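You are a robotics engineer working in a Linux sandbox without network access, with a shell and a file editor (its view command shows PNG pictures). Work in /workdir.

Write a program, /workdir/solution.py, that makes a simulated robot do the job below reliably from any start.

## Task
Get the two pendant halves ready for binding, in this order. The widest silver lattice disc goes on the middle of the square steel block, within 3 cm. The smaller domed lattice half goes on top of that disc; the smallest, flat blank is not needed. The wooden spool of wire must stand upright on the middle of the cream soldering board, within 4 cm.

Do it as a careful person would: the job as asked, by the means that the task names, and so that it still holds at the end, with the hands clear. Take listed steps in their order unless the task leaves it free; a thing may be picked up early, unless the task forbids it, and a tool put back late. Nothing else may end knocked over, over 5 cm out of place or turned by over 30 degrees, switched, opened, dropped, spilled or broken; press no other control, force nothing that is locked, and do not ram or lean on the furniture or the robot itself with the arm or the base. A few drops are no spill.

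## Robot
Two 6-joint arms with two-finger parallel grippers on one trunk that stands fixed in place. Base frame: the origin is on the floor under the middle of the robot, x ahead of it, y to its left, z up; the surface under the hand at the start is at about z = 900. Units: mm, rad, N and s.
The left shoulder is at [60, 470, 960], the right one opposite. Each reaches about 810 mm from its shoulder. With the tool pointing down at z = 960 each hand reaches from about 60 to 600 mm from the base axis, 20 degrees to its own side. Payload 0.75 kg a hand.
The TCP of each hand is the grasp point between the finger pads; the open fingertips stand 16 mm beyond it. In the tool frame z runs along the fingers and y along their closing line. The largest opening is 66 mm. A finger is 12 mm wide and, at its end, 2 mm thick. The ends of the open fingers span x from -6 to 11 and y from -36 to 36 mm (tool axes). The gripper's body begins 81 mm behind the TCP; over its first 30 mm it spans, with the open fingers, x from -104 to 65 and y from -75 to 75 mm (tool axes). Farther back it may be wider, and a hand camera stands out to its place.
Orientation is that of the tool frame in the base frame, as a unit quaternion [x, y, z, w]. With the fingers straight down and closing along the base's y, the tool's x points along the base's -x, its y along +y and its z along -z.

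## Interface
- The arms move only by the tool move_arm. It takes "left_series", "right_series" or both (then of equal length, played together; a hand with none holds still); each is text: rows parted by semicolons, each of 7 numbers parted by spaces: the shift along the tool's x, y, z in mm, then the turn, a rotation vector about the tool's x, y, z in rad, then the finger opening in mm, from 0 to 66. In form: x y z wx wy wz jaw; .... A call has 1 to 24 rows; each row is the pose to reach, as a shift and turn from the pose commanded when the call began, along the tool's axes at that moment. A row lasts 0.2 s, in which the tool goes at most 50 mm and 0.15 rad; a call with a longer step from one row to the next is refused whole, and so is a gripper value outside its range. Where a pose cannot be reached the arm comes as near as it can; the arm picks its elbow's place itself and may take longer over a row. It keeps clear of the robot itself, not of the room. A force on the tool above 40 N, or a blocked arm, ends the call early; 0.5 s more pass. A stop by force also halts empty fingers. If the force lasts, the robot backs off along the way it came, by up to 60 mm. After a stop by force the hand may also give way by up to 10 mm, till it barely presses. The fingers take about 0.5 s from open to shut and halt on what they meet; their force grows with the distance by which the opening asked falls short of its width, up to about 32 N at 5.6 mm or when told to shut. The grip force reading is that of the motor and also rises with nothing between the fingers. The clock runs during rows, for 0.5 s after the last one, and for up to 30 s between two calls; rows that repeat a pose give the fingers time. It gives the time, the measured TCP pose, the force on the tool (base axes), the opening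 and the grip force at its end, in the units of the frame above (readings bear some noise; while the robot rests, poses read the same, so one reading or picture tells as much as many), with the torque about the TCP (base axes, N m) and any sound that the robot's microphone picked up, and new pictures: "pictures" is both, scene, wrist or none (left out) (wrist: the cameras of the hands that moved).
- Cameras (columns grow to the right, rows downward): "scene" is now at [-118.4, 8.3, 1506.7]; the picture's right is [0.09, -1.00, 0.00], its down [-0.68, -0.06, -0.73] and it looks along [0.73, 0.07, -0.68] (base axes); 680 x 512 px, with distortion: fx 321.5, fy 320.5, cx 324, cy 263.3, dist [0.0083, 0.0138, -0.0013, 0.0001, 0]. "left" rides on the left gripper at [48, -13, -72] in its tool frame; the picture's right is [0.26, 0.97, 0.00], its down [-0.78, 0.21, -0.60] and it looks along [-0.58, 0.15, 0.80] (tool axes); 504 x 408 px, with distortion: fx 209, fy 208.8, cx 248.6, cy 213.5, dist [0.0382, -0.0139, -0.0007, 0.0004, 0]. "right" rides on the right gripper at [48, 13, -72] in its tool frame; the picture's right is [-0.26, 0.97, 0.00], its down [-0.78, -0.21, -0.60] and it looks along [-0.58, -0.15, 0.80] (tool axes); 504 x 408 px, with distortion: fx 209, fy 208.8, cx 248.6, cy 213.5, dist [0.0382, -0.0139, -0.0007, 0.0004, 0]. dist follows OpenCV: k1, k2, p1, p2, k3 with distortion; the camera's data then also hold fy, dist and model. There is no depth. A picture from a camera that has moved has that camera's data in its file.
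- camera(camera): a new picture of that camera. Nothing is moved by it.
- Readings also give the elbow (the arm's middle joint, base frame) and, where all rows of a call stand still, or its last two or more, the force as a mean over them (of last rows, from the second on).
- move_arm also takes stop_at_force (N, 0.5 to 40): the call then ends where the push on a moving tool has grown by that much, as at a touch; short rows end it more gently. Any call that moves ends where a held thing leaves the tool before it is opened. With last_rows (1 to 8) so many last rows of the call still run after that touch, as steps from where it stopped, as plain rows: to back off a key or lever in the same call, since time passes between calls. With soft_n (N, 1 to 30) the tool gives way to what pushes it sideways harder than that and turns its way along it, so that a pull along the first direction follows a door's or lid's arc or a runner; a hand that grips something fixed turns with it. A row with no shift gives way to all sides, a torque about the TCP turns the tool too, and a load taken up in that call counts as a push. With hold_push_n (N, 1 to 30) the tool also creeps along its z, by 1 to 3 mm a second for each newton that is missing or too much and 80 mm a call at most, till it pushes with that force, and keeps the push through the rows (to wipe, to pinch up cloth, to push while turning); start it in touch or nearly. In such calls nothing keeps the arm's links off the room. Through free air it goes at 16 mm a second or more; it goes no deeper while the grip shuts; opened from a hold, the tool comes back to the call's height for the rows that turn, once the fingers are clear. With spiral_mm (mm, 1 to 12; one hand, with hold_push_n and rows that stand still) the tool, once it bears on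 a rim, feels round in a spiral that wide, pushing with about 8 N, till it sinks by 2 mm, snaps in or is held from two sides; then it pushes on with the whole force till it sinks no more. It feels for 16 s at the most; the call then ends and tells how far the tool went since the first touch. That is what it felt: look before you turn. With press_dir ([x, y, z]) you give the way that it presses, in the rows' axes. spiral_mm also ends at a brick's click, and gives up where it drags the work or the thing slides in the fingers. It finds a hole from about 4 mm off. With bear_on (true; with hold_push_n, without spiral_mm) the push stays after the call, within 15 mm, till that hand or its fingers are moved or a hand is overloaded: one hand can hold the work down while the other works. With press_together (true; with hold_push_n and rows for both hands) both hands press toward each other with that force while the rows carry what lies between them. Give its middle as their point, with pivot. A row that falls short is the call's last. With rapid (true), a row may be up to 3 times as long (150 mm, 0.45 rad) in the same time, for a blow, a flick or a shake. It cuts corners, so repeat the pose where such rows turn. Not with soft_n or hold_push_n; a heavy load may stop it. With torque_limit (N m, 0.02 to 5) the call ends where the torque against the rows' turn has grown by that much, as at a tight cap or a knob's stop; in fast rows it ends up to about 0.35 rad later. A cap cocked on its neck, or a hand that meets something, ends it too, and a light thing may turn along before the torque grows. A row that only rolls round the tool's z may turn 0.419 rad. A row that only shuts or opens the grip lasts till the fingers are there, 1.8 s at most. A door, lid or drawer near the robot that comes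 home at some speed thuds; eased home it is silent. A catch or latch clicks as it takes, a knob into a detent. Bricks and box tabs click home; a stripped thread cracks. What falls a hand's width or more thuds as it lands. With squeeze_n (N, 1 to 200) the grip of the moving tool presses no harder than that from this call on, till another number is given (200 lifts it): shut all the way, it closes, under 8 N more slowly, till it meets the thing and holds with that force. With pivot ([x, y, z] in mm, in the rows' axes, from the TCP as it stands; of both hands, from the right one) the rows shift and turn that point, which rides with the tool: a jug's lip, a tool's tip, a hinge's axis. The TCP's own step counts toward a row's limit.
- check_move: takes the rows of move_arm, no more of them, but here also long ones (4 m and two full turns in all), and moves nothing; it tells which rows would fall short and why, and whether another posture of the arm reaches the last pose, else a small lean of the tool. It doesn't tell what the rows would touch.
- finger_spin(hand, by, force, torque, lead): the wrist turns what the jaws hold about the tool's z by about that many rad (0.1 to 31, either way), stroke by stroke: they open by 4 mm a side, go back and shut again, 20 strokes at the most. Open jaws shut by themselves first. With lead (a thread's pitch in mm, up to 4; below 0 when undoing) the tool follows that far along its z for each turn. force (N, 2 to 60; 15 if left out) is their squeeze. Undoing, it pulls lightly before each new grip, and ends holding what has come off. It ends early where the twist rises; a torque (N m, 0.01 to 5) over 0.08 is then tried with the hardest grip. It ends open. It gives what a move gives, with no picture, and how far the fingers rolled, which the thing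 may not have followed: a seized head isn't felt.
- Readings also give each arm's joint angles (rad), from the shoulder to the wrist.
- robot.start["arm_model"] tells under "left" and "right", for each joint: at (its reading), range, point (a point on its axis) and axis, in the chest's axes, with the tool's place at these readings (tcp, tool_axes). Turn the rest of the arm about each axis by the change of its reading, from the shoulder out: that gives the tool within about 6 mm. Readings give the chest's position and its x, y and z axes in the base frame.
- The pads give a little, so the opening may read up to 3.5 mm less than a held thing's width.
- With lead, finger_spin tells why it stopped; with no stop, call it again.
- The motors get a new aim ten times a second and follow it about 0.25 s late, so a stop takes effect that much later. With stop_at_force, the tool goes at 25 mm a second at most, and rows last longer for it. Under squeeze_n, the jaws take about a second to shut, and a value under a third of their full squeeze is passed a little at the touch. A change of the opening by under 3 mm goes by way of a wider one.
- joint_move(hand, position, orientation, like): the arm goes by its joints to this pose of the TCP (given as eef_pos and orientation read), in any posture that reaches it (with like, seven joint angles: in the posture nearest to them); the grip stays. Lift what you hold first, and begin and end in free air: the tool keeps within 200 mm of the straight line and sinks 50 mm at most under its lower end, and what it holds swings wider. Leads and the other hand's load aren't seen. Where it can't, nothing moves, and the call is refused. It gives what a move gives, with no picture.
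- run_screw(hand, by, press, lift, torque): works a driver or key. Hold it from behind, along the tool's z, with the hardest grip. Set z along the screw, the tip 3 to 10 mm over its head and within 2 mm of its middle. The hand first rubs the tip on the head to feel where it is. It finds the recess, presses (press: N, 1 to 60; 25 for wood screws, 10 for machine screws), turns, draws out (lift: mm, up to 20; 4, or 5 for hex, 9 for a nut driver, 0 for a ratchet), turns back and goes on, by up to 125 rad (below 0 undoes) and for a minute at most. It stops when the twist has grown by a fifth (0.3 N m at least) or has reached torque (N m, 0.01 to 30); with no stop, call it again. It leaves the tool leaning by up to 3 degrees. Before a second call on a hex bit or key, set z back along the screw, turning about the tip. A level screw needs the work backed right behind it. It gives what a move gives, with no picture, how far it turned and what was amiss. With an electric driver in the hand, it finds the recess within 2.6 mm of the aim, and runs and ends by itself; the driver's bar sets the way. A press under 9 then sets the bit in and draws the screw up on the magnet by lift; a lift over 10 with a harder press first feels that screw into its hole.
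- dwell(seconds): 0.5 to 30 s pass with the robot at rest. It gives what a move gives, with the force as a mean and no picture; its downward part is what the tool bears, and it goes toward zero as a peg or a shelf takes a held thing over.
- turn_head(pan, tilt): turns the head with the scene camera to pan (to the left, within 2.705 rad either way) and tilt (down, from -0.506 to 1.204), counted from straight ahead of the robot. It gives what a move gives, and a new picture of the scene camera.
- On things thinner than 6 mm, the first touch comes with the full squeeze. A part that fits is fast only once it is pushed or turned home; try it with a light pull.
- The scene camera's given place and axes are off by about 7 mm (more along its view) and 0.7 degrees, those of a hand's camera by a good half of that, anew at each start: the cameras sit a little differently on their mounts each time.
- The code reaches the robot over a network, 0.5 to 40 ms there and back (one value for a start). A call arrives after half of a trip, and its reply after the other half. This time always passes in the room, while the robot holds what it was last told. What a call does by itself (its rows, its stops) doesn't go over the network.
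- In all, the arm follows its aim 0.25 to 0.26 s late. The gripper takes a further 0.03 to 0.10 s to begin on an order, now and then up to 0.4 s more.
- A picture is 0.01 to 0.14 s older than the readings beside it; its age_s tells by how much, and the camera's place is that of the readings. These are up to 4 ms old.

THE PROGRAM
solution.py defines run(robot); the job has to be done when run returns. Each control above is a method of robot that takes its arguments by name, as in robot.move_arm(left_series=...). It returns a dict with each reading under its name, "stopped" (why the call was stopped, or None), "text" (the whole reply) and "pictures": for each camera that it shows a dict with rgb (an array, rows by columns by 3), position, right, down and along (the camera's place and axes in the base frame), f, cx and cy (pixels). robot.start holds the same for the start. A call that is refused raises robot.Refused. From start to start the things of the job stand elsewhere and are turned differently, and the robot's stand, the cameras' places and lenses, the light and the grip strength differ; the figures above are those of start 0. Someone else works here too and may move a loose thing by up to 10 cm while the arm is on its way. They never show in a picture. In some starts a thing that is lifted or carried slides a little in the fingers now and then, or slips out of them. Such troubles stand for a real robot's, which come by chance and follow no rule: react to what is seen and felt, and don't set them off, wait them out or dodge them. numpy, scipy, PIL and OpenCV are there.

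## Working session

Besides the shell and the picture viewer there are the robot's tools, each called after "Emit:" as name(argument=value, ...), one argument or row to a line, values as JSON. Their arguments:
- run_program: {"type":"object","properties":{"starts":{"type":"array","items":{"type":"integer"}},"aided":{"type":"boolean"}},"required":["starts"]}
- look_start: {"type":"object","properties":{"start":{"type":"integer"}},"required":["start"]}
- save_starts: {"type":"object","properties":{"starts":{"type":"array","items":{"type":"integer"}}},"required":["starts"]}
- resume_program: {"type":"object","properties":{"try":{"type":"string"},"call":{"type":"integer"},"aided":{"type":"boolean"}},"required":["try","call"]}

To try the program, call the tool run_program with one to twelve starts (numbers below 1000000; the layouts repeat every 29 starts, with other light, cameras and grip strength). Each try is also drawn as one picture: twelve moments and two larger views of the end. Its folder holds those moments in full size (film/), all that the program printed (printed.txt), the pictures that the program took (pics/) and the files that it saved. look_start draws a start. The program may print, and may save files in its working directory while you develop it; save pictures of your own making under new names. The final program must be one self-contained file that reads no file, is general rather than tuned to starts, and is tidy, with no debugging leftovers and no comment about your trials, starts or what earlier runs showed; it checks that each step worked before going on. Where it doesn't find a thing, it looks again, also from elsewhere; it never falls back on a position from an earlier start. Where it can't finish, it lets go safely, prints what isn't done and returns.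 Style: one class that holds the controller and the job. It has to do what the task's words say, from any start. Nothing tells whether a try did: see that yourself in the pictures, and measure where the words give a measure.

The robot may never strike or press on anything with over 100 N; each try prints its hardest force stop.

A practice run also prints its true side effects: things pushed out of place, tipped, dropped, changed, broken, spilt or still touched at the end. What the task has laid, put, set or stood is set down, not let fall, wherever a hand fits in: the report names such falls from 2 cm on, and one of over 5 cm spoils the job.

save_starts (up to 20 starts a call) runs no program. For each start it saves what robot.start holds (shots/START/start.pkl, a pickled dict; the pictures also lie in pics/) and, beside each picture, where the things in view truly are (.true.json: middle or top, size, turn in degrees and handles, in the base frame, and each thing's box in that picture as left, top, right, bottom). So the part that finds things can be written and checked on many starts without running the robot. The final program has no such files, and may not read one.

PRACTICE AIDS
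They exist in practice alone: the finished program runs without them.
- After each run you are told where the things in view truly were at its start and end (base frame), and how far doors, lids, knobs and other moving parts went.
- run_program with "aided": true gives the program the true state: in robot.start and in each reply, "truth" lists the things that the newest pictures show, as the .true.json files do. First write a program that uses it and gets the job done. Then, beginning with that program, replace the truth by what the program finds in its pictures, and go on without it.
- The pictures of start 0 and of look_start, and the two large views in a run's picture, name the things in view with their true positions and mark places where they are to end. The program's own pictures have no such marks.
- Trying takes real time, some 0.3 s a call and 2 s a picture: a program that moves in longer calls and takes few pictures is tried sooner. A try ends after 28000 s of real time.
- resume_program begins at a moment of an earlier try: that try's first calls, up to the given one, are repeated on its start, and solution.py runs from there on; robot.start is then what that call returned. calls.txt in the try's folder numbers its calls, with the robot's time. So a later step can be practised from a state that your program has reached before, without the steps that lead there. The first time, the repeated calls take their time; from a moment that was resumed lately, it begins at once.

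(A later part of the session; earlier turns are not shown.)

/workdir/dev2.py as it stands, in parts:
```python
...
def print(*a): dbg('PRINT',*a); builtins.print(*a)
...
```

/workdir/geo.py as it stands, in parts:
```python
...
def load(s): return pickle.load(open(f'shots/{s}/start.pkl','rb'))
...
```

Emit:
run_program(
  starts=[160,161,162,163,164,165,166,167,168,169,170,171],
)

```text
start 160: the program ran to its end; ended at 173 s after 125 calls; force stops 0; side effects: none; picture: runs/029_start160/film.png
truly, at the start (base frame, mm): part-formed pendant half middle [439.0, 279.0, 902.0], turned -126.0 degrees; steel bench block top [545.0, 157.0, 920.0], turned -47.0 degrees; finished pendant half middle [406.0, 69.0, 904.0], turned 99.0 degrees; binding wire spool middle [548.0, 25.0, 925.0], turned 34.0 degrees; soldering board top [345.0, -55.0, 914.0], turned -173.0 degrees; soldering board middle [345.0, -55.0, 907.0], turned -171.0 degrees; steel bench block middle [545.0, 157.0, 910.0], turned -41.0 degrees; medium doming die middle [610.0, 320.0, 926.0], turned -90.0 degrees; silver ring middle [550.0, -263.0, 906.0], turned -90.0 degrees; medium ball punch middle [610.0, 516.0, 955.0], turned -90.0 degrees; silver ring middle [574.0, -263.0, 906.0], turned -90.0 degrees; parts dish middle [562.0, -280.0, 909.0], turned -90.0 degrees; silver ring middle [582.0, -287.0, 906.0], turned -90.0 degrees; hand file middle [637.0, -275.0, 911.0], turned -86.0 degrees
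truly, at the end (base frame, mm): part-formed pendant half middle [549.0, 155.0, 922.0], turned -134.0 degrees; steel bench block top [545.0, 157.0, 920.0], turned -47.0 degrees; finished pendant half middle [550.0, 155.0, 926.0], turned 114.0 degrees; binding wire spool middle [347.0, -60.0, 939.0], turned 25.0 degrees; soldering board top [345.0, -55.0, 914.0], turned -173.0 degrees; nail brush middle [562.0, -750.0, 917.0], turned -90.0 degrees; gas knob middle [567.0, -510.0, 1056.0], turned to 0.0 degrees (shut 0.0, open 90.0); smallest ball punch middle [610.0, 724.0, 950.0], turned -90.0 degrees; slim ball punch middle [610.0, 672.0, 951.0], turned -90.0 degrees; smaller ball punch middle [610.0, 620.0, 952.0], turned -90.0 degrees; spark button middle [558.0, -485.0, 1025.0], slid to -0.0 (shut 0.0, open 5.0); butane torch middle [573.0, -526.0, 972.0], turned -70.0 degrees; small ball punch middle [610.0, 568.0, 953.0], turned -90.0 degrees
truly, parts that move: gas knob turns from 0 (shut) to 90 (open) degrees: 0 at the start, 0 to 0 on the way, 0 at the end; spark button slides from 0 (shut) to 5 (open) mm: -0 at the start, -0 to -0 on the way, -0 at the end; chain-nose pliers handle turns from 0 (shut) to 28 (open) degrees: 0 at the start, 0 to 0 on the way, 0 at the end
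The disc is 3 mm from the middle of the block.
The dome is 10 mm from the middle of the block.
Trouble: looking for the spool at [554.  40.] showed nothing.
The spool is 4 mm from the middle of the board.
The job is done.

start 161: the program ran to its end; ended at 177 s after 123 calls; force stops 0; side effects: none; picture: runs/029_start161/film.png
truly, at the start (base frame, mm): part-formed pendant half middle [326.0, 295.0, 902.0], turned 72.0 degrees; steel bench block top [561.0, 208.0, 920.0], turned -96.0 degrees; finished pendant half middle [376.0, 28.0, 904.0], turned 162.0 degrees; binding wire spool middle [682.0, 85.0, 925.0], turned -36.0 degrees; soldering board top [385.0, -93.0, 914.0], turned -8.0 degrees; soldering board middle [385.0, -93.0, 907.0], turned -6.0 degrees; silver ring middle [543.0, -173.0, 906.0], turned -90.0 degrees; silver ring middle [535.0, -197.0, 906.0], turned -90.0 degrees; parts dish middle [555.0, -190.0, 909.0], turned -90.0 degrees; silver ring middle [567.0, -173.0, 906.0], turned -90.0 degrees; silver ring middle [555.0, -211.0, 906.0], turned -90.0 degrees; silver ring middle [575.0, -196.0, 906.0], turned -90.0 degrees; steel bench block middle [561.0, 208.0, 910.0], turned -90.0 degrees; medium doming die middle [560.0, 320.0, 926.0], turned -90.0 degrees; hand file middle [630.0, -185.0, 911.0], turned -86.0 degrees; pendant blank middle [565.0, -300.0, 901.0], turned -90.0 degrees
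truly, at the end (base frame, mm): part-formed pendant half middle [564.0, 206.0, 922.0], turned 72.0 degrees; steel bench block top [561.0, 208.0, 920.0], turned -96.0 degrees; finished pendant half middle [563.0, 205.0, 926.0], turned -171.0 degrees; binding wire spool middle [388.0, -105.0, 939.0], turned -74.0 degrees; soldering board top [385.0, -93.0, 914.0], turned -8.0 degrees; nail brush middle [512.0, -750.0, 917.0], turned -90.0 degrees; smallest ball punch middle [560.0, 724.0, 950.0], turned -90.0 degrees; slim ball punch middle [560.0, 672.0, 951.0], turned -90.0 degrees; smaller ball punch middle [560.0, 620.0, 952.0], turned -90.0 degrees; small ball punch middle [560.0, 568.0, 953.0], turned -90.0 degrees; punch rack middle [560.0, 620.0, 920.0], turned -90.0 degrees; medium ball punch middle [560.0, 516.0, 955.0], turned -90.0 degrees
truly, parts that move: chain-nose pliers handle turns from 0 (shut) to 28 (open) degrees: 0 at the start, 0 to 0 on the way, 0 at the end; spark button slides from 0 (shut) to 5 (open) mm: -0 at the start, -0 to -0 on the way, -0 at the end
Trouble: the disc is no longer under the hand.
The disc is 4 mm from the middle of the block.
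The dome is 8 mm from the middle of the block.
The spool is 10 mm from the middle of the board.
The job is done.

start 162: the program ran to its end; ended at 158 s after 111 calls; force stops 0; side effects: none; picture: runs/029_start162/film.png
truly, at the start (base frame, mm): part-formed pendant half middle [436.0, 149.0, 902.0], turned -59.0 degrees; steel bench block top [559.0, 1.0, 920.0], turned -52.0 degrees; finished pendant half middle [289.0, -74.0, 904.0], turned 160.0 degrees; binding wire spool middle [621.0, -184.0, 925.0], turned -137.0 degrees; soldering board top [301.0, -270.0, 914.0], turned -96.0 degrees; soldering board middle [301.0, -270.0, 907.0], turned -94.0 degrees; silver ring middle [493.0, -363.0, 906.0], turned -90.0 degrees; steel bench block middle [559.0, 1.0, 910.0], turned -46.0 degrees; silver ring middle [517.0, -363.0, 906.0], turned -90.0 degrees; parts dish middle [505.0, -380.0, 909.0], turned -90.0 degrees; silver ring middle [525.0, -386.0, 906.0], turned -90.0 degrees; hand file middle [580.0, -375.0, 911.0], turned -86.0 degrees; medium doming die middle [560.0, 220.0, 926.0], turned -90.0 degrees; pendant blank middle [515.0, -490.0, 901.0], turned -90.0 degrees
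truly, at the end (base frame, mm): part-formed pendant half middle [562.0, -2.0, 922.0], turned -53.0 degrees; steel bench block top [559.0, 1.0, 920.0], turned -52.0 degrees; finished pendant half middle [563.0, -3.0, 926.0], turned -176.0 degrees; binding wire spool middle [304.0, -265.0, 939.0], turned -125.0 degrees; soldering board top [301.0, -270.0, 914.0], turned -96.0 degrees; gas knob middle [510.0, -610.0, 1056.0], turned to 0.0 degrees (shut 0.0, open 90.0); spark button middle [501.0, -584.0, 1025.0], slid to -0.0 (shut 0.0, open 5.0); butane torch middle [516.0, -626.0, 972.0], turned -70.0 degrees; nail brush middle [512.0, -850.0, 917.0], turned -90.0 degrees; smallest ball punch middle [560.0, 624.0, 950.0], turned -90.0 degrees; slim ball punch middle [560.0, 572.0, 951.0], turned -90.0 degrees; smaller ball punch middle [560.0, 520.0, 952.0], turned -90.0 degrees; pendant blank middle [515.0, -490.0, 901.0], turned -90.0 degrees
truly, parts that move: gas knob turns from 0 (shut) to 90 (open) degrees: 0 at the start, 0 to 0 on the way, 0 at the end; spark button slides from 0 (shut) to 5 (open) mm: -0 at the start, -0 to -0 on the way, -0 at the end; chain-nose pliers handle turns from 0 (shut) to 28 (open) degrees: 0 at the start, 0 to 0 on the way, 0 at the end
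The disc is 3 mm from the middle of the block.
The dome is 8 mm from the middle of the block.
The spool is 5 mm from the middle of the board.
The job is done.

start 163: the program ran to its end; ended at 227 s after 151 calls; force stops 0; side effects: none; picture: runs/029_start163/film.png
truly, at the start (base frame, mm): part-formed pendant half middle [411.0, 43.0, 902.0], turned -28.0 degrees; steel bench block top [574.0, 145.0, 920.0], turned 145.0 degrees; finished pendant half middle [343.0, 33.0, 904.0], turned 70.0 degrees; binding wire spool middle [537.0, -53.0, 925.0], turned 113.0 degrees; soldering board top [369.0, -197.0, 914.0], turned -148.0 degrees; soldering board middle [369.0, -197.0, 907.0], turned -146.0 degrees; steel bench block middle [574.0, 145.0, 910.0], turned 151.0 degrees; medium doming die middle [560.0, 270.0, 926.0], turned -90.0 degrees; silver ring middle [543.0, -343.0, 906.0], turned -90.0 degrees; silver ring middle [535.0, -367.0, 906.0], turned -90.0 degrees; silver ring middle [567.0, -343.0, 906.0], turned -90.0 degrees; parts dish middle [555.0, -360.0, 909.0], turned -90.0 degrees; silver ring middle [555.0, -381.0, 906.0], turned -90.0 degrees; silver ring middle [575.0, -367.0, 906.0], turned -90.0 degrees
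truly, at the end (base frame, mm): part-formed pendant half middle [576.0, 141.0, 922.0], turned -21.0 degrees; steel bench block top [574.0, 145.0, 920.0], turned 145.0 degrees; finished pendant half middle [575.0, 140.0, 926.0], turned 92.0 degrees; binding wire spool middle [370.0, -195.0, 939.0], turned 116.0 degrees; soldering board top [369.0, -197.0, 914.0], turned -148.0 degrees; smallest ball punch middle [560.0, 674.0, 950.0], turned -90.0 degrees; slim ball punch middle [560.0, 622.0, 951.0], turned -90.0 degrees; smaller ball punch middle [560.0, 570.0, 952.0], turned -90.0 degrees; punch rack middle [560.0, 570.0, 920.0], turned -90.0 degrees; small ball punch middle [560.0, 518.0, 953.0], turned -90.0 degrees
truly, parts that move: gas knob turns from 0 (shut) to 90 (open) degrees: 0 at the start, 0 to 0 on the way, 0 at the end; spark button slides from 0 (shut) to 5 (open) mm: -0 at the start, -0 to -0 on the way, -0 at the end; chain-nose pliers handle turns from 0 (shut) to 28 (open) degrees: 0 at the start, 0 to 0 on the way, 0 at the end
Trouble: the disc is no longer under the hand.
Trouble: looking for the disc at [360.  28.] showed dome.
Trouble: stopped in row 14 (left hand): the held thing left the tool; the commanded pose is now the measured one.
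The disc is 4 mm from the middle of the block.
The dome is 5 mm from the middle of the block.
The spool is 2 mm from the middle of the board.
The job is done.

start 164: the program ran to its end; ended at 161 s after 116 calls; force stops 0; side effects: none; picture: runs/029_start164/film.png
truly, at the start (base frame, mm): part-formed pendant half middle [247.0, 268.0, 902.0], turned -86.0 degrees; steel bench block top [494.0, 85.0, 920.0], turned -135.0 degrees; finished pendant half middle [264.0, 21.0, 904.0], turned 146.0 degrees; binding wire spool middle [562.0, -27.0, 925.0], turned -177.0 degrees; soldering board top [333.0, -158.0, 914.0], turned -103.0 degrees; soldering board middle [333.0, -158.0, 907.0], turned -101.0 degrees; steel bench block middle [494.0, 85.0, 910.0], turned -129.0 degrees; medium doming die middle [560.0, 270.0, 926.0], turned -90.0 degrees; silver ring middle [448.0, -313.0, 906.0], turned -90.0 degrees; silver ring middle [472.0, -313.0, 906.0], turned -90.0 degrees; silver ring middle [440.0, -337.0, 906.0], turned -90.0 degrees; hand file middle [535.0, -325.0, 911.0], turned -86.0 degrees; parts dish middle [460.0, -330.0, 909.0], turned -90.0 degrees; medium ball punch middle [560.0, 466.0, 955.0], turned -90.0 degrees
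truly, at the end (base frame, mm): part-formed pendant half middle [495.0, 82.0, 922.0], turned -70.0 degrees; steel bench block top [494.0, 85.0, 920.0], turned -135.0 degrees; finished pendant half middle [495.0, 79.0, 926.0], turned 170.0 degrees; binding wire spool middle [333.0, -148.0, 939.0], turned -173.0 degrees; soldering board top [333.0, -158.0, 914.0], turned -103.0 degrees; gas knob middle [465.0, -560.0, 1056.0], turned to 0.0 degrees (shut 0.0, open 90.0); spark button middle [456.0, -534.0, 1025.0], slid to -0.0 (shut 0.0, open 5.0); butane torch middle [471.0, -576.0, 972.0], turned -70.0 degrees; nail brush middle [512.0, -800.0, 917.0], turned -90.0 degrees; smallest ball punch middle [560.0, 674.0, 950.0], turned -90.0 degrees; slim ball punch middle [560.0, 622.0, 951.0], turned -90.0 degrees; smaller ball punch middle [560.0, 570.0, 952.0], turned -90.0 degrees; punch rack middle [560.0, 570.0, 920.0], turned -90.0 degrees; small ball punch middle [560.0, 518.0, 953.0], turned -90.0 degrees; pendant blank middle [470.0, -440.0, 901.0], turned -90.0 degrees
truly, parts that move: gas knob turns from 0 (shut) to 90 (open) degrees: 0 at the start, 0 to 0 on the way, 0 at the end; spark button slides from 0 (shut) to 5 (open) mm: -0 at the start, -0 to -0 on the way, -0 at the end; chain-nose pliers handle turns from 0 (shut) to 28 (open) degrees: 0 at the start, 0 to 0 on the way, 0 at the end
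The disc is 3 mm from the middle of the block.
The dome is 9 mm from the middle of the block.
The spool is 10 mm from the middle of the board.
The job is done.

start 165: the program ran to its end; ended at 214 s after 143 calls; force stops 60, the hardest at 40 N; side effects: torch tipped; brush tipped; torch on the floor; brush on the floor; torch was pushed out of place; brush was pushed out of place; picture: runs/029_start165/film.png
truly, at the start (base frame, mm): part-formed pendant half middle [416.0, 237.0, 902.0], turned 22.0 degrees; steel bench block top [535.0, 240.0, 920.0], turned 90.0 degrees; finished pendant half middle [403.0, 308.0, 904.0], turned 49.0 degrees; binding wire spool middle [637.0, 205.0, 925.0], turned 12.0 degrees; soldering board top [441.0, 12.0, 914.0], turned -156.0 degrees; soldering board middle [441.0, 12.0, 907.0], turned -154.0 degrees; silver ring middle [543.0, -162.0, 906.0], turned -90.0 degrees; silver ring middle [535.0, -186.0, 906.0], turned -90.0 degrees; parts dish middle [555.0, -179.0, 909.0], turned -90.0 degrees; silver ring middle [567.0, -162.0, 906.0], turned -90.0 degrees; steel bench block middle [535.0, 240.0, 910.0], turned 96.0 degrees; medium doming die middle [560.0, 370.0, 926.0], turned -90.0 degrees; silver ring middle [555.0, -200.0, 906.0], turned -90.0 degrees; silver ring middle [575.0, -186.0, 906.0], turned -90.0 degrees; hand file middle [630.0, -174.0, 911.0], turned -86.0 degrees; medium ball punch middle [560.0, 566.0, 955.0], turned -90.0 degrees
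truly, at the end (base frame, mm): part-formed pendant half middle [536.0, 236.0, 922.0], turned 25.0 degrees; steel bench block top [535.0, 240.0, 920.0], turned 90.0 degrees; finished pendant half middle [403.0, 308.0, 904.0], turned 49.0 degrees; binding wire spool middle [637.0, 205.0, 925.0], turned 12.0 degrees; soldering board top [462.0, 32.0, 914.0], turned -156.0 degrees; slim ball punch middle [560.0, 722.0, 951.0], turned -90.0 degrees; smaller ball punch middle [560.0, 670.0, 952.0], turned -90.0 degrees; smallest ball punch middle [560.0, 774.0, 950.0], turned -90.0 degrees; small ball punch middle [560.0, 618.0, 953.0], turned -90.0 degrees; punch rack middle [560.0, 670.0, 920.0], turned -90.0 degrees; medium ball punch middle [560.0, 566.0, 955.0], turned -90.0 degrees
truly, parts that move: spark button slides from 0 (shut) to 5 (open) mm: -0 at the start, -0 to -0 on the way, -0 at the end; gas knob turns from 0 (shut) to 90 (open) degrees: 0 at the start, 0 to 0 on the way, 0 at the end; lamp button slides from 0 (shut) to 4 (open) mm: -0 at the start, -0 to -0 on the way, -0 at the end; tweezers leaf turns from 0 (shut) to 5 (open) degrees: -0 at the start, -0 to -0 on the way, -0 at the end; chain-nose pliers handle turns from 0 (shut) to 28 (open) degrees: 0 at the start, 0 to 0 on the way, 0 at the end; sweeps drawer slides from 0 (shut) to 260 (open) mm: 0 at the start, 0 to 0 on the way, 0 at the end
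d one.
Trouble: stopped in row 3 (right hand): the force on the tool passed its limit at 40 N (the readings are from after the stop); the commanded pose is now the measured one.
Trouble: stopped in row 2 (right hand): the force on the tool passed its limit at 40 N (the readings are from after the stop); the commanded pose is now the measured one.
Trouble: stopped in row 3 (right hand): the force on the tool passed its limit at 40 N (the readings are from after the stop); the commanded pose is now the measured one.
Trouble: stopped in row 5 (right hand): the force on the tool passed its limit at 40 N (the readings are from after the stop); the commanded pose is now the measured one.
Trouble: stopped in row 3 (right hand): the force on the tool passed its limit at 40 N (the readings are from after the stop); the commanded pose is now the measured one.
Trouble: stopped in row 4 (right hand): the force on the tool passed its limit at 40 N (the readings are from after the stop); the commanded pose is now the measured one.
Trouble: stopped in row 6 (right hand): the force on the tool passed its limit at 40 N (the readings are from after the stop); the commanded pose is now the measured one.
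Trouble: stopped in row 3 (right hand): the force on the tool passed its limit at 40 N (the readings are from after the stop); the commanded pose is now the measured one.
Trouble: stopped in row 3 (right hand): the force on the tool passed its limit at 40 N (the readings are from after the stop); the commanded pose is now the measured one.
Trouble: stopped in row 3 (right hand): the force on the tool passed its limit at 40 N (the readings are from after the stop); the commanded pose is now the measured one.
Trouble: stopped in row 2 (right hand): the force on the tool passed its limit at 40 N (the readings are from after the stop); the commanded pose is now the measured one.
Trouble: stopped in row 3 (right hand): the force on the tool passed its limit at 40 N (the readings are from after the stop); the commanded pose is now the measured one.
Trouble: stopped in row 5 (right hand): the force on the tool passed its limit at 40 N (the readings are from after the stop); the commanded pose is now the measured one.
Trouble: looking for the disc at [426. 250.] showed dome.
Trouble: looking for the disc at [416. 326.] showed dome.
Trouble: looking for the disc at [ 572. -288.] showed blank.
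The disc is 3 mm from the middle of the block.
Not done: placing the dome, placing the spool

start 166: the program ran to its end; ended at 183 s after 131 calls; force stops 0; side effects: none; picture: runs/029_start166/film.png
truly, at the start (base frame, mm): part-formed pendant half middle [266.0, 319.0, 902.0], turned -103.0 degrees; steel bench block top [567.0, 184.0, 920.0], turned -175.0 degrees; finished pendant half middle [280.0, 185.0, 904.0], turned 132.0 degrees; binding wire spool middle [495.0, 13.0, 925.0], turned 117.0 degrees; soldering board top [313.0, -8.0, 914.0], turned 41.0 degrees; gas knob middle [560.0, -453.0, 1056.0], turned to 0.0 degrees (shut 0.0, open 90.0); spark button middle [551.0, -427.0, 1025.0], slid to -0.0 (shut 0.0, open 5.0); butane torch middle [566.0, -469.0, 972.0], turned -70.0 degrees; medium doming die middle [560.0, 320.0, 926.0], turned -90.0 degrees; medium ball punch middle [560.0, 516.0, 955.0], turned -90.0 degrees; small ball punch middle [560.0, 568.0, 953.0], turned -90.0 degrees; steel bench block middle [567.0, 184.0, 910.0], turned -169.0 degrees; pendant blank middle [565.0, -333.0, 901.0], turned -90.0 degrees; nail brush middle [512.0, -750.0, 917.0], turned -90.0 degrees; soldering board middle [313.0, -8.0, 907.0], turned 43.0 degrees; parts dish middle [555.0, -223.0, 909.0], turned -90.0 degrees
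truly, at the end (base frame, mm): part-formed pendant half middle [566.0, 184.0, 922.0], turned -64.0 degrees; steel bench block top [567.0, 184.0, 920.0], turned -175.0 degrees; finished pendant half middle [566.0, 184.0, 926.0], turned 153.0 degrees; binding wire spool middle [320.0, -18.0, 939.0], turned 102.0 degrees; soldering board top [313.0, -8.0, 914.0], turned 41.0 degrees; nail brush middle [512.0, -750.0, 917.0], turned -90.0 degrees; smallest ball punch middle [560.0, 724.0, 950.0], turned -90.0 degrees; slim ball punch middle [560.0, 672.0, 951.0], turned -90.0 degrees; smaller ball punch middle [560.0, 620.0, 952.0], turned -90.0 degrees; small ball punch middle [560.0, 568.0, 953.0], turned -90.0 degrees; punch rack middle [560.0, 620.0, 920.0], turned -90.0 degrees; medium ball punch middle [560.0, 516.0, 955.0], turned -90.0 degrees; gas knob middle [560.0, -453.0, 1056.0], turned to 0.0 degrees (shut 0.0, open 90.0)
truly, parts that move: gas knob turns from 0 (shut) to 90 (open) degrees: 0 at the start, 0 to 0 on the way, 0 at the end; spark button slides from 0 (shut) to 5 (open) mm: -0 at the start, -0 to -0 on the way, -0 at the end; chain-nose pliers handle turns from 0 (shut) to 28 (open) degrees: 0 at the start, 0 to 0 on the way, 0 at the end
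Trouble: looking for the disc at [270. 316.] showed nothing.
The disc is 1 mm from the middle of the block.
The dome is 5 mm from the middle of the block.
The spool is 13 mm from the middle of the board.
The job is done.

start 167: the program ran to its end; ended at 184 s after 131 calls; force stops 0; side effects: none; picture: runs/029_start167/film.png
truly, at the start (base frame, mm): part-formed pendant half middle [451.0, 202.0, 902.0], turned 8.0 degrees; steel bench block top [606.0, 137.0, 920.0], turned -9.0 degrees; finished pendant half middle [310.0, 96.0, 904.0], turned 4.0 degrees; binding wire spool middle [594.0, -2.0, 925.0], turned 33.0 degrees; soldering board top [380.0, -243.0, 914.0], turned 47.0 degrees; soldering board middle [380.0, -243.0, 907.0], turned 49.0 degrees; steel bench block middle [606.0, 137.0, 910.0], turned -3.0 degrees; medium doming die middle [610.0, 320.0, 926.0], turned -90.0 degrees; silver ring middle [593.0, -299.0, 906.0], turned -90.0 degrees; silver ring middle [585.0, -323.0, 906.0], turned -90.0 degrees
truly, at the end (base frame, mm): part-formed pendant half middle [604.0, 138.0, 922.0], turned 12.0 degrees; steel bench block top [606.0, 137.0, 920.0], turned -9.0 degrees; finished pendant half middle [603.0, 137.0, 926.0], turned 35.0 degrees; binding wire spool middle [386.0, -236.0, 939.0], turned 11.0 degrees; soldering board top [380.0, -243.0, 914.0], turned 46.0 degrees; nail brush middle [562.0, -750.0, 917.0], turned -90.0 degrees; smallest ball punch middle [610.0, 724.0, 950.0], turned -90.0 degrees; slim ball punch middle [610.0, 672.0, 951.0], turned -90.0 degrees; gas knob middle [610.0, -546.0, 1056.0], turned to 0.0 degrees (shut 0.0, open 90.0); smaller ball punch middle [610.0, 620.0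, 952.0], turned -90.0 degrees
truly, parts that move: gas knob turns from 0 (shut) to 90 (open) degrees: 0 at the start, 0 to 0 on the way, 0 at the end; spark button slides from 0 (shut) to 5 (open) mm: -0 at the start, -0 to -0 on the way, -0 at the end; chain-nose pliers handle turns from 0 (shut) to 28 (open) degrees: 0 at the start, 0 to 0 on the way, 0 at the end
The disc is 1 mm from the middle of the block.
Trouble: the dome is no longer under the hand.
The dome is 3 mm from the middle of the block.
The spool is 9 mm from the middle of the board.
The job is done.

start 168: the program ran to its end; ended at 173 s after 117 calls; force stops 0; side effects: none; picture: runs/029_start168/film.png
truly, at the start (base frame, mm): part-formed pendant half middle [335.0, 153.0, 902.0], turned -179.0 degrees; steel bench block top [563.0, 192.0, 920.0], turned -14.0 degrees; finished pendant half middle [379.0, 62.0, 904.0], turned -80.0 degrees; binding wire spool middle [628.0, -28.0, 925.0], turned 42.0 degrees; soldering board top [352.0, -102.0, 914.0], turned -17.0 degrees; soldering board middle [352.0, -102.0, 907.0], turned -15.0 degrees; steel bench block middle [563.0, 192.0, 910.0], turned -8.0 degrees; medium doming die middle [560.0, 320.0, 926.0], turned -90.0 degrees; silver ring middle [578.0, -263.0, 906.0], turned -90.0 degrees; silver ring middle [570.0, -287.0, 906.0], turned -90.0 degrees; parts dish middle [590.0, -280.0, 909.0], turned -90.0 degrees; silver ring middle [602.0, -263.0, 906.0], turned -90.0 degrees; silver ring middle [590.0, -301.0, 906.0], turned -90.0 degrees; silver ring middle [610.0, -287.0, 906.0], turned -90.0 degrees
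truly, at the end (base frame, mm): part-formed pendant half middle [565.0, 190.0, 922.0], turned -170.0 degrees; steel bench block top [563.0, 192.0, 920.0], turned -14.0 degrees; finished pendant half middle [567.0, 191.0, 926.0], turned -59.0 degrees; binding wire spool middle [362.0, -95.0, 939.0], turned 46.0 degrees; soldering board top [352.0, -102.0, 914.0], turned -17.0 degrees; nail brush middle [512.0, -750.0, 917.0], turned -90.0 degrees; smallest ball punch middle [560.0, 724.0, 950.0], turned -90.0 degrees; slim ball punch middle [560.0, 672.0, 951.0], turned -90.0 degrees; smaller ball punch middle [560.0, 620.0, 952.0], turned -90.0 degrees; small ball punch middle [560.0, 568.0, 953.0], turned -90.0 degrees; punch rack middle [560.0, 620.0, 920.0], turned -90.0 degrees; medium ball punch middle [560.0, 516.0, 955.0], turned -90.0 degrees
truly, parts that move: gas knob turns from 0 (shut) to 90 (open) degrees: 0 at the start, 0 to 0 on the way, 0 at the end; chain-nose pliers handle turns from 0 (shut) to 28 (open) degrees: 0 at the start, 0 to 0 on the way, 0 at the end; spark button slides from 0 (shut) to 5 (open) mm: -0 at the start, -0 to -0 on the way, -0 at the end
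Trouble: the disc is no longer under the hand.
The disc is 3 mm from the middle of the block.
The dome is 11 mm from the middle of the block.
The spool is 12 mm from the middle of the board.
The job is done.

start 169: the program ran to its end; ended at 157 s after 116 calls; force stops 0; side effects: none; picture: runs/029_start169/film.png
truly, at the start (base frame, mm): part-formed pendant half middle [411.0, 320.0, 902.0], turned 68.0 degrees; steel bench block top [566.0, 192.0, 920.0], turned 122.0 degrees; finished pendant half middle [302.0, 168.0, 904.0], turned 26.0 degrees; binding wire spool middle [497.0, 1.0, 925.0], turned 162.0 degrees; soldering board top [319.0, 25.0, 914.0], turned 25.0 degrees; soldering board middle [319.0, 25.0, 907.0], turned 27.0 degrees; silver ring middle [485.0, -213.0, 906.0], turned -90.0 degrees; medium doming die middle [560.0, 370.0, 926.0], turned -90.0 degrees; silver ring middle [477.0, -237.0, 906.0], turned -90.0 degrees; silver ring middle [509.0, -213.0, 906.0], turned -90.0 degrees; parts dish middle [497.0, -230.0, 909.0], turned -90.0 degrees; silver ring middle [497.0, -251.0, 906.0], turned -90.0 degrees; silver ring middle [517.0, -236.0, 906.0], turned -90.0 degrees; hand file middle [572.0, -225.0, 911.0], turned -86.0 degrees; steel bench block middle [566.0, 192.0, 910.0], turned 128.0 degrees; medium ball punch middle [560.0, 566.0, 955.0], turned -90.0 degrees
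truly, at the end (base frame, mm): part-formed pendant half middle [567.0, 191.0, 922.0], turned 66.0 degrees; steel bench block top [566.0, 192.0, 920.0], turned 122.0 degrees; finished pendant half middle [569.0, 186.0, 927.0], turned 50.0 degrees; binding wire spool middle [319.0, 25.0, 939.0], turned 176.0 degrees; soldering board top [319.0, 25.0, 914.0], turned 25.0 degrees; nail brush middle [512.0, -700.0, 917.0], turned -90.0 degrees; slim ball punch middle [560.0, 722.0, 951.0], turned -90.0 degrees; gas knob middle [502.0, -460.0, 1056.0], turned to 0.0 degrees (shut 0.0, open 90.0); smaller ball punch middle [560.0, 670.0, 952.0], turned -90.0 degrees; smallest ball punch middle [560.0, 774.0, 950.0], turned -90.0 degrees; small ball punch middle [560.0, 618.0, 953.0], turned -90.0 degrees; spark button middle [493.0, -434.0, 1025.0], slid to -0.0 (shut 0.0, open 5.0); punch rack middle [560.0, 670.0, 920.0], turned -90.0 degrees; medium ball punch middle [560.0, 566.0, 955.0], turned -90.0 degrees; butane torch middle [508.0, -476.0, 972.0], turned -70.0 degrees
truly, parts that move: spark button slides from 0 (shut) to 5 (open) mm: -0 at the start, -0 to -0 on the way, -0 at the end; gas knob turns from 0 (shut) to 90 (open) degrees: 0 at the start, 0 to 0 on the way, 0 at the end; chain-nose pliers handle turns from 0 (shut) to 28 (open) degrees: 0 at the start, 0 to 0 on the way, 0 at the end
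The disc is 2 mm from the middle of the block.
The dome is 8 mm from the middle of the block.
The spool is 0 mm from the middle of the board.
The job is done.

start 170: the program ran to its end; ended at 194 s after 146 calls; force stops 0; side effects: none; picture: runs/029_start170/film.png
truly, at the start (base frame, mm): part-formed pendant half middle [469.0, 105.0, 902.0], turned 93.0 degrees; steel bench block top [587.0, 90.0, 920.0], turned 154.0 degrees; finished pendant half middle [332.0, 92.0, 904.0], turned -179.0 degrees; binding wire spool middle [583.0, -88.0, 925.0], turned 138.0 degrees; soldering board top [370.0, -131.0, 914.0], turned -159.0 degrees; soldering board middle [370.0, -131.0, 907.0], turned -157.0 degrees; silver ring middle [593.0, -230.0, 906.0], turned -90.0 degrees; slim ball punch middle [610.0, 672.0, 951.0], turned -90.0 degrees; smaller ball punch middle [610.0, 620.0, 952.0], turned -90.0 degrees; silver ring middle [585.0, -254.0, 906.0], turned -90.0 degrees; smallest ball punch middle [610.0, 724.0, 950.0], turned -90.0 degrees; small ball punch middle [610.0, 568.0, 953.0], turned -90.0 degrees; steel bench block middle [587.0, 90.0, 910.0], turned 160.0 degrees; parts dish middle [605.0, -247.0, 909.0], turned -90.0 degrees; punch rack middle [610.0, 620.0, 920.0], turned -90.0 degrees; silver ring middle [617.0, -230.0, 906.0], turned -90.0 degrees
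truly, at the end (base frame, mm): part-formed pendant half middle [585.0, 89.0, 922.0], turned 84.0 degrees; steel bench block top [587.0, 90.0, 920.0], turned 154.0 degrees; finished pendant half middle [583.0, 88.0, 926.0], turned -160.0 degrees; binding wire spool middle [371.0, -133.0, 939.0], turned 149.0 degrees; soldering board top [370.0, -131.0, 914.0], turned -159.0 degrees; smallest ball punch middle [610.0, 724.0, 950.0], turned -90.0 degrees; slim ball punch middle [610.0, 672.0, 951.0], turned -90.0 degrees
truly, parts that move: chain-nose pliers handle turns from 0 (shut) to 28 (open) degrees: 0 at the start, 0 to 0 on the way, 0 at the end; spark button slides from 0 (shut) to 5 (open) mm: -0 at the start, -0 to -0 on the way, -0 at the end
Trouble: looking for the disc at [478. 112.] showed nothing.
The disc is 1 mm from the middle of the block.
The dome is 10 mm from the middle of the block.
The spool is 1 mm from the middle of the board.
The job is done.

start 171: the program ran to its end; ended at 156 s after 112 calls; force stops 0; side effects: none; picture: runs/029_start171/film.png
truly, at the start (base frame, mm): part-formed pendant half middle [385.0, 296.0, 902.0], turned 103.0 degrees; steel bench block top [536.0, 179.0, 920.0], turned -56.0 degrees; finished pendant half middle [332.0, 99.0, 904.0], turned 53.0 degrees; binding wire spool middle [605.0, -66.0, 925.0], turned -41.0 degrees; soldering board top [301.0, -183.0, 914.0], turned -82.0 degrees; soldering board middle [301.0, -183.0, 907.0], turned -80.0 degrees; steel bench block middle [536.0, 179.0, 910.0], turned -50.0 degrees; medium doming die middle [560.0, 320.0, 926.0], turned -90.0 degrees; silver ring middle [478.0, -263.0, 906.0], turned -90.0 degrees; silver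 ring middle [470.0, -287.0, 906.0], turned -90.0 degrees; silver ring middle [502.0, -263.0, 906.0], turned -90.0 degrees; parts dish middle [490.0, -280.0, 909.0], turned -90.0 degrees; hand file middle [565.0, -275.0, 911.0], turned -86.0 degrees; silver ring middle [490.0, -301.0, 906.0], turned -90.0 degrees; silver ring middle [510.0, -287.0, 906.0], turned -90.0 degrees
truly, at the end (base frame, mm): part-formed pendant half middle [540.0, 176.0, 922.0], turned 87.0 degrees; steel bench block top [536.0, 179.0, 920.0], turned -56.0 degrees; finished pendant half middle [539.0, 175.0, 926.0], turned 72.0 degrees; binding wire spool middle [307.0, -179.0, 939.0], turned -23.0 degrees; soldering board top [301.0, -183.0, 914.0], turned -82.0 degrees; gas knob middle [495.0, -510.0, 1056.0], turned to 0.0 degrees (shut 0.0, open 90.0); nail brush middle [512.0, -750.0, 917.0], turned -90.0 degrees; spark button middle [486.0, -484.0, 1025.0], slid to -0.0 (shut 0.0, open 5.0); smallest ball punch middle [560.0, 724.0, 950.0], turned -90.0 degrees; slim ball punch middle [560.0, 672.0, 951.0], turned -90.0 degrees; butane torch middle [501.0, -526.0, 972.0], turned -70.0 degrees; smaller ball punch middle [560.0, 620.0, 952.0], turned -90.0 degrees; small ball punch middle [560.0, 568.0, 953.0], turned -90.0 degrees; punch rack middle [560.0, 620.0, 920.0], turned -90.0 degrees; medium ball punch middle [560.0, 516.0, 955.0], turned -90.0 degrees
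truly, parts that move: gas knob turns from 0 (shut) to 90 (open) degrees: 0 at the start, 0 to 0 on the way, 0 at the end; spark button slides from 0 (shut) to 5 (open) mm: -0 at the start, -0 to -0 on the way, -0 at the end; chain-nose pliers handle turns from 0 (shut) to 28 (open) degrees: 0 at the start, 0 to 0 on the way, 0 at the end
The disc is 5 mm from the middle of the block.
The dome is 2 mm from the middle of the block.
The spool is 8 mm from the middle of the board.
The job is done.
```

```bash
cd /workdir && head -50 runs/029_start165/debug.txt | cut -c1-170; cat > t49.py <<'EOF'
import pickle, numpy as np, sys
np.set_printoptions(precision=2,suppress=True,linewidth=200)
L=pickle.load(open('runs/029_start165/log.pkl','rb'))
for i in list(range(0,12))+list(range(56,68)):
    tag,k,r=L[i]
    if 'right_eef_pos' in r: print(i,tag[:30],'t',r['time'],(r.get('stopped') or '')[:18],r['right_eef_pos'],np.array(r['right_joint angles']),r['right_force'],r['right_elbow'])
print(L[0][2]['text'][:900])
print(L[0][2]['arm_model']['right'])
EOF
python3 t49.py
```

```text
  1 survey/park/follow l [ 218.5  714.8 1118.6] F [-6.4, -10.4, -9.7] 66.1
  2 survey/park/follow r [ 301.8  -15.6 1021.2] F [-6.2, -13.1, -14.9] 66.1
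  3 survey/park/follow r [ 300.8  -16.2 1028.3] F [-4.7, -9.9, -14.3] 66.1
PRINT Trouble: a pose was out of the right hand's reach.
  4 survey/park/follow r [308.  -14.8 994. ] F [12.0, 20.5, 1.9] 66.1
  5 survey/park/follow r [306.3 -16.9 995.2] F [16.0, 27.5, 17.6] 66.1
PRINT Trouble: stopped in row 2 (right hand): the force on the tool passed its limit at 40 N (the readings are from after the stop); the commanded pose is now the measure
  6 survey/park/follow r [307.  -16.3 986.2] F [4.8, 9.1, 2.1] 66.1
  7 survey/park/follow r [312.  -7. 982.] F [-7.0, -12.4, -12.8] 66.1
  8 survey/park/follow r [312.5 -10.6 973.3] F [9.8, 16.1, 6.0] 66.1
  9 survey/park/follow r [313.2 -11.9 960. ] F [5.0, 9.8, 0.3] 66.1
  10 survey/park/follow r [312.  -17.4 957.8] F [13.4, 23.2, 12.6] 66.1
  11 survey/park/follow r [312.2 -18.1 949.1] F [-0.2, -0.6, -1.2] 66.1
  12 survey/park/follow r [313.  -20.1 942.1] F [13.4, 22.6, 9.8] 66.1
  13 survey/park/follow r [317.2 -16.9 935.7] F [-4.6, -7.9, -6.0] 66.1
PRINT Trouble: stopped in row 3 (right hand): the force on the tool passed its limit at 40 N (the readings are from after the stop); the commanded pose is now the measure
  14 survey/park/follow r [315.6 -19.6 920.8] F [12.7, 22.9, 5.6] 66.1
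  15 survey/park/follow r [318.  -15.6 918.3] F [-4.5, -8.3, -5.5] 66.1
  16 survey/park/follow r [318.  -16.3 914. ] F [8.1, 14.5, 5.9] 66.1
  17 survey/park/follow r [318.1 -15.3 910.7] F [10.3, 16.6, 7.2] 66.1
  18 survey/park/follow r [320.3 -11.  922.5] F [17.0, 28.3, 10.9] 66.1
  19 survey/park/follow r [319.5 -13.4 922.2] F [16.8, 29.2, 11.8] 66.1
PRINT Trouble: stopped in row 2 (right hand): the force on the tool passed its limit at 40 N (the readings are from after the stop); the commanded pose is now the measure
  20 survey/park/follow r [318.6 -15.1 909.8] F [12.1, 20.9, 2.4] 66.1
  21 survey/park/follow r [320.2 -13.8 927.2] F [-1.3, -1.7, -0.9] 66.1
  22 survey/park/follow r [318.9 -14.8 927.6] F [9.4, 17.1, 7.0] 66.1
PRINT Trouble: stopped in row 4 (right hand): the force on the tool passed its limit at 40 N (the readings are from after the stop); the commanded pose is now the measure
  23 survey/park/follow r [322.4  -9.6 973.2] F [-5.0, -9.6, -11.4] 66.1
  24 survey/park/follow r [328.8 -23.1 916.5] F [16.1, 26.4, 4.5] 66.1
  25 survey/park/follow r [364.1 -45.7 917.1] F [-6.0, -9.8, -2.6] 65.5
  26 survey/park/follow r [362.5 -45.3 915.8] F [-7.7, -12.0, -1.8] 65.8
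PRINT Trouble: stopped in row 3 (right hand): the force on the tool passed its limit at 40 N (the readings are from after the stop); the commanded pose is now the measure
  27 survey/park/follow r [361.7 -47.  914. ] F [-3.1, -5.0, 0.4] 65.8
  28 survey/park/follow r [364.3 -45.1 920.2] F [-5.2, -8.7, -6.0] 66.1
  29 survey/park/follow r [363.7 -46.3 919.2] F [-5.3, -8.7, -7.6] 66.1
PRINT Trouble: stopped in row 3 (right hand): the force on the tool passed its limit at 40 N (the readings are from after the stop); the commanded pose is now the measure
  30 survey/park/follow r [365.4 -47.1 932.6] F [-0.6, -1.2, 4.7] 66.1
  31 survey/park/follow r [364.8 -47.7 930.1] F [13.7, 17.5, 9.3] 66.1
PRINT Trouble: stopped in row 3 (right hand): the force on the tool passed its limit at 40 N (the readings are from after the stop); the commanded pose is now the measure
  32 survey/park/follow r [371.8 -44.  973.9] F [13.3, 18.6, 3.9] 66.1
  33 survey/park/follow r [372.9 -49.  950. ] F [1.7, 3.2, -7.3] 66.1
  34 survey/park/follow r [372.7 -49.9 953.6] F [-0.1, -0.3, -3.8] 66.1
  35 survey/park/follow r [371.  -51.8 952.8] F [5.2, 7.2, 1.3] 66.1
PRINT Trouble: stopped in row 2 (right hand): the force on the tool passed its limit at 40 N (the readings are from after the stop); the commanded pose is now the measure
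  36 survey/park/follow r [369.9 -54.3 950. ] F [14.6, 21.4, 11.3] 66.1
  37 survey/park/follow r [374.  -51.3 948.9] F [9.7, 13.9, 6.9] 66.1
  38 survey/park/follow r [374.  -51.2 948.7] F [6.4, 8.2, 4.1] 66.1
PRINT Trouble: stopped in row 3 (right hand): the force on the tool passed its limit at 40 N (the readings are from after the stop); the commanded pose is now the measure
  39 survey/park/follow r [373.6 -52.9 935. ] F [6.7, 8.7, -0.7] 66.1
  40 survey/park/follow r [374.8 -51.9 935.1] F [19.6, 28.9, 13.3] 66.1
0 start t 0.0  [289.3, -26.3, 1099.2] [1.09 0.8  0.   0.16 0.   2.2  1.09] [-1.0, -2.1, -2.9] [178.0, -242.0, 1127.0]
1 move_arm:survey/park/follow t 4.4  [288.9, -27.1, 1104.6] [1.09 0.8  0.   0.13 0.   2.21 1.09] [3.3, 6.1, 7.6] [178.1, -240.9, 1124.9]
2 move_arm:survey/park/follow t 5.6 stopped in row 3 ( [310.2, -14.1, 1037.8] [1.07 0.95 0.   0.09 0.   2.19 1.04] [-6.2, -13.1, -14.9] [194.9, -226.0, 1085.9]
3 move_arm:survey/park/follow t 6.5  [309.1, -14.9, 1044.9] [1.07 0.93 0.   0.11 0.   2.18 1.04] [-4.7, -9.9, -14.3] [193.0, -227.9, 1092.0]
4 move_arm:survey/park/follow t 7.5 stopped in row 3 ( [316.7, -12.5, 1010.3] [1.06 1.01 0.   0.07 0.   2.19 1.02] [12.0, 20.5, 1.9] [199.9, -220.2, 1067.9]
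5 move_arm:survey/park/follow t 8.8 stopped in row 2 ( [315.1, -14.5, 1011.5] [1.06 1.01 0.   0.08 0.   2.2  1.02] [16.0, 27.5, 17.6] [200.0, -220.8, 1069.1]
6 move_arm:survey/park/follow t 9.6 stopped in row 2 ( [315.9, -13.7, 1002.3] [1.06 1.02 0.   0.08 0.   2.2  1.02] [4.8, 9.1, 2.1] [200.1, -219.0, 1065.1]
7 move_arm:survey/park/follow t 10.6  [320.6, -5.0, 998.4] [1.06 1.02 0.   0.1  0.   2.14 1.02] [-7.0, -12.4, -12.8] [200.0, -220.0, 1066.0]
8 move_arm:survey/park/follow t 11.6 stopped in row 2 ( [321.3, -8.1, 989.5] [1.06 1.05 0.   0.08 0.   2.16 1.01] [9.8, 16.1, 6.0] [202.9, -217.8, 1057.9]
9 move_arm:survey/park/follow t 12.7 stopped in row 3 ( [322.3, -8.9, 976.0] [1.05 1.07 0.   0.09 0.   2.17 1.  ] [5.0, 9.8, 0.3] [203.8, -216.1, 1052.0]
10 move_arm:survey/park/follow t 14.6 stopped in row 4 ( [321.3, -14.0, 973.5] [1.05 1.08 0.   0.08 0.   2.19 1.  ] [13.4, 23.2, 12.6] [205.0, -216.1, 1049.1]
11 move_arm:survey/park/follow t 16.3 stopped in row 3 ( [321.7, -14.4, 964.7] [ 1.05  1.09  0.    0.1  -0.    2.19  1.  ] [-0.2, -0.6, -1.2] [206.0, -215.1, 1046.0]
56 move_arm:survey/park/follow t 80.6 stopped in row 3 ( [397.4, -61.7, 931.8] [ 0.94  1.15  0.    0.1  -0.2   2.16  0.45] [4.1, 3.7, 2.5] [235.0, -228.0, 1028.1]
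57 move_arm:survey/park/follow t 81.8 stopped in row 3 ( [398.5, -61.7, 926.5] [ 0.94  1.16  0.    0.11 -0.21  2.15  0.43] [-1.7, -2.8, 1.5] [235.1, -228.0, 1025.0]
58 move_arm:survey/park/follow t 82.7 stopped in row 3 ( [397.8, -62.1, 925.4] [ 0.94  1.13  0.    0.16 -0.2   2.13  0.43] [-0.2, 0.4, -4.0] [234.1, -228.9, 1032.9]
59 move_arm:survey/park/follow t 83.7 stopped in row 2 ( [399.4, -64.3, 927.0] [ 0.94  1.16  0.    0.11 -0.22  2.16  0.41] [-6.4, -8.6, -1.5] [235.1, -228.1, 1025.0]
60 move_arm:survey/park/follow t 84.6 stopped in row 2 ( [398.2, -65.5, 927.1] [ 0.94  1.16  0.    0.12 -0.22  2.16  0.4 ] [-7.5, -10.1, -3.2] [235.0, -227.9, 1026.1]
61 move_arm:survey/park/follow t 86.3  [412.2, -65.0, 988.7] [ 0.95  1.02  0.    0.16 -0.28  2.1   0.32] [-1.6, -1.5, -9.3] [228.0, -237.9, 1067.0]
62 move_arm:survey/park/follow t 87.6 stopped in row 4 ( [426.8, -90.3, 934.4] [ 0.9   1.16  0.    0.1  -0.33  2.17  0.18] [14.6, 12.3, 8.5] [244.9, -234.8, 1025.0]
63 move_arm:survey/park/follow t 89.0 stopped in row 5 ( [428.4, -87.8, 929.4] [ 0.91  1.16  0.    0.11 -0.33  2.15  0.17] [-3.2, -6.1, -0.7] [244.9, -234.8, 1025.0]
64 move_arm:survey/park/follow t 89.9 stopped in row 3 ( [429.2, -88.9, 930.3] [ 0.9   1.16  0.    0.11 -0.33  2.15  0.18] [-8.0, -10.7, -2.0] [244.9, -234.8, 1025.0]
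65 move_arm:survey/park/follow t 91.5 stopped in row 6 ( [436.7, -92.5, 953.2] [ 0.91  1.13  0.    0.1  -0.39  2.14  0.08] [6.8, 8.5, 3.5] [243.1, -237.0, 1034.8]
66 move_arm:survey/park/follow t 92.9 stopped in row 5 ( [437.6, -92.7, 953.1] [ 0.91  1.13  0.    0.1  -0.39  2.14  0.08] [1.6, 2.0, 0.6] [243.0, -237.0, 1036.0]
67 move_arm:survey/park/follow t 94.4 stopped in row 4 ( [439.9, -99.8, 952.8] [ 0.91  1.14  0.    0.1  -0.44  2.16 -0.01] [15.5, 17.3, 9.9] [243.0, -236.0, 1032.0]
time: 0.0
left_eef_pos: [281.3, 310.6, 1172.3]
left_orientation: [0.001, 1.0, 0.004, -0.004]
left_force: [0.7, 0.2, 0.6]
left_torque: [0.0, 0.0, -0.01]
left_finger_gap: 66.1
left_grip_force: 0.0
left_joint angles: [0.625, -0.215, 0.0, 1.422, 0.0, 1.944, 0.623]
left_elbow: [56.0, 473.1, 1265.9]
right_eef_pos: [289.3, -26.3, 1099.2]
right_orientation: [0.0, 1.0, -0.006, -0.003]
right_force: [-1.0, -2.1, -2.9]
right_torque: [-0.3, 0.16, 0.02]
right_finger_gap: 66.1
right_grip_force: 0.1
right_joint angles: [1.094, 0.798, 0.0, 0.162, 0.002, 2.196, 1.093]
right_elbow: [178.0, -242.0, 1127.0]
chest position: [-0.1, 0.1, 960.1]
chest axes: [[1.0, -0.0002, 0.0], [0.0002, 1.0, 0.0], [0.0, 0.0, 1.0]]
head pan, tilt: [0.061, 0.595]
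{'at': [1.09362, 0.79779, 0.0, 0.16214, 0.00105, 2.19528, 1.0931], 'range': [[-3.05433, 3.05433], [-1.81514, 1.22173], [0.0, 0.0], [0.03491, 3.10669], [-3.05433, 3.05433], [-1.8326, 2.19911], [-3.05433, 3.05433]], 'point': [[60.0, -470.0, -48.0], [60.0, -470.0, 0.0], [60.0, -470.0, 0.0], [177.7, -242.3, 166.9], [252.9, -96.8, 281.6], [290.6, -24.0, 338.9], [289.8, -25.2, 234.2]], 'axis': [[0.0, 0.0, 1.0], [-0.8883, 0.4592, 0.0], [0.0, 0.0, 0.0], [-0.8883, 0.4592, 0.0], [0.3762, 0.7277, 0.5736], [-0.8886, 0.4587, 0.0009], [-0.007, -0.0116, -0.9999]], 'slides': [False, False, False, False, False, False, False], 'tcp': [289.2, -26.3, 139.2], 'tool_axes': [[-1.0, -0.0003, 0.0062], [-0.0004, 0.9999, -0.0116], [-0.0062, -0.0116, -0.9999]]}
```

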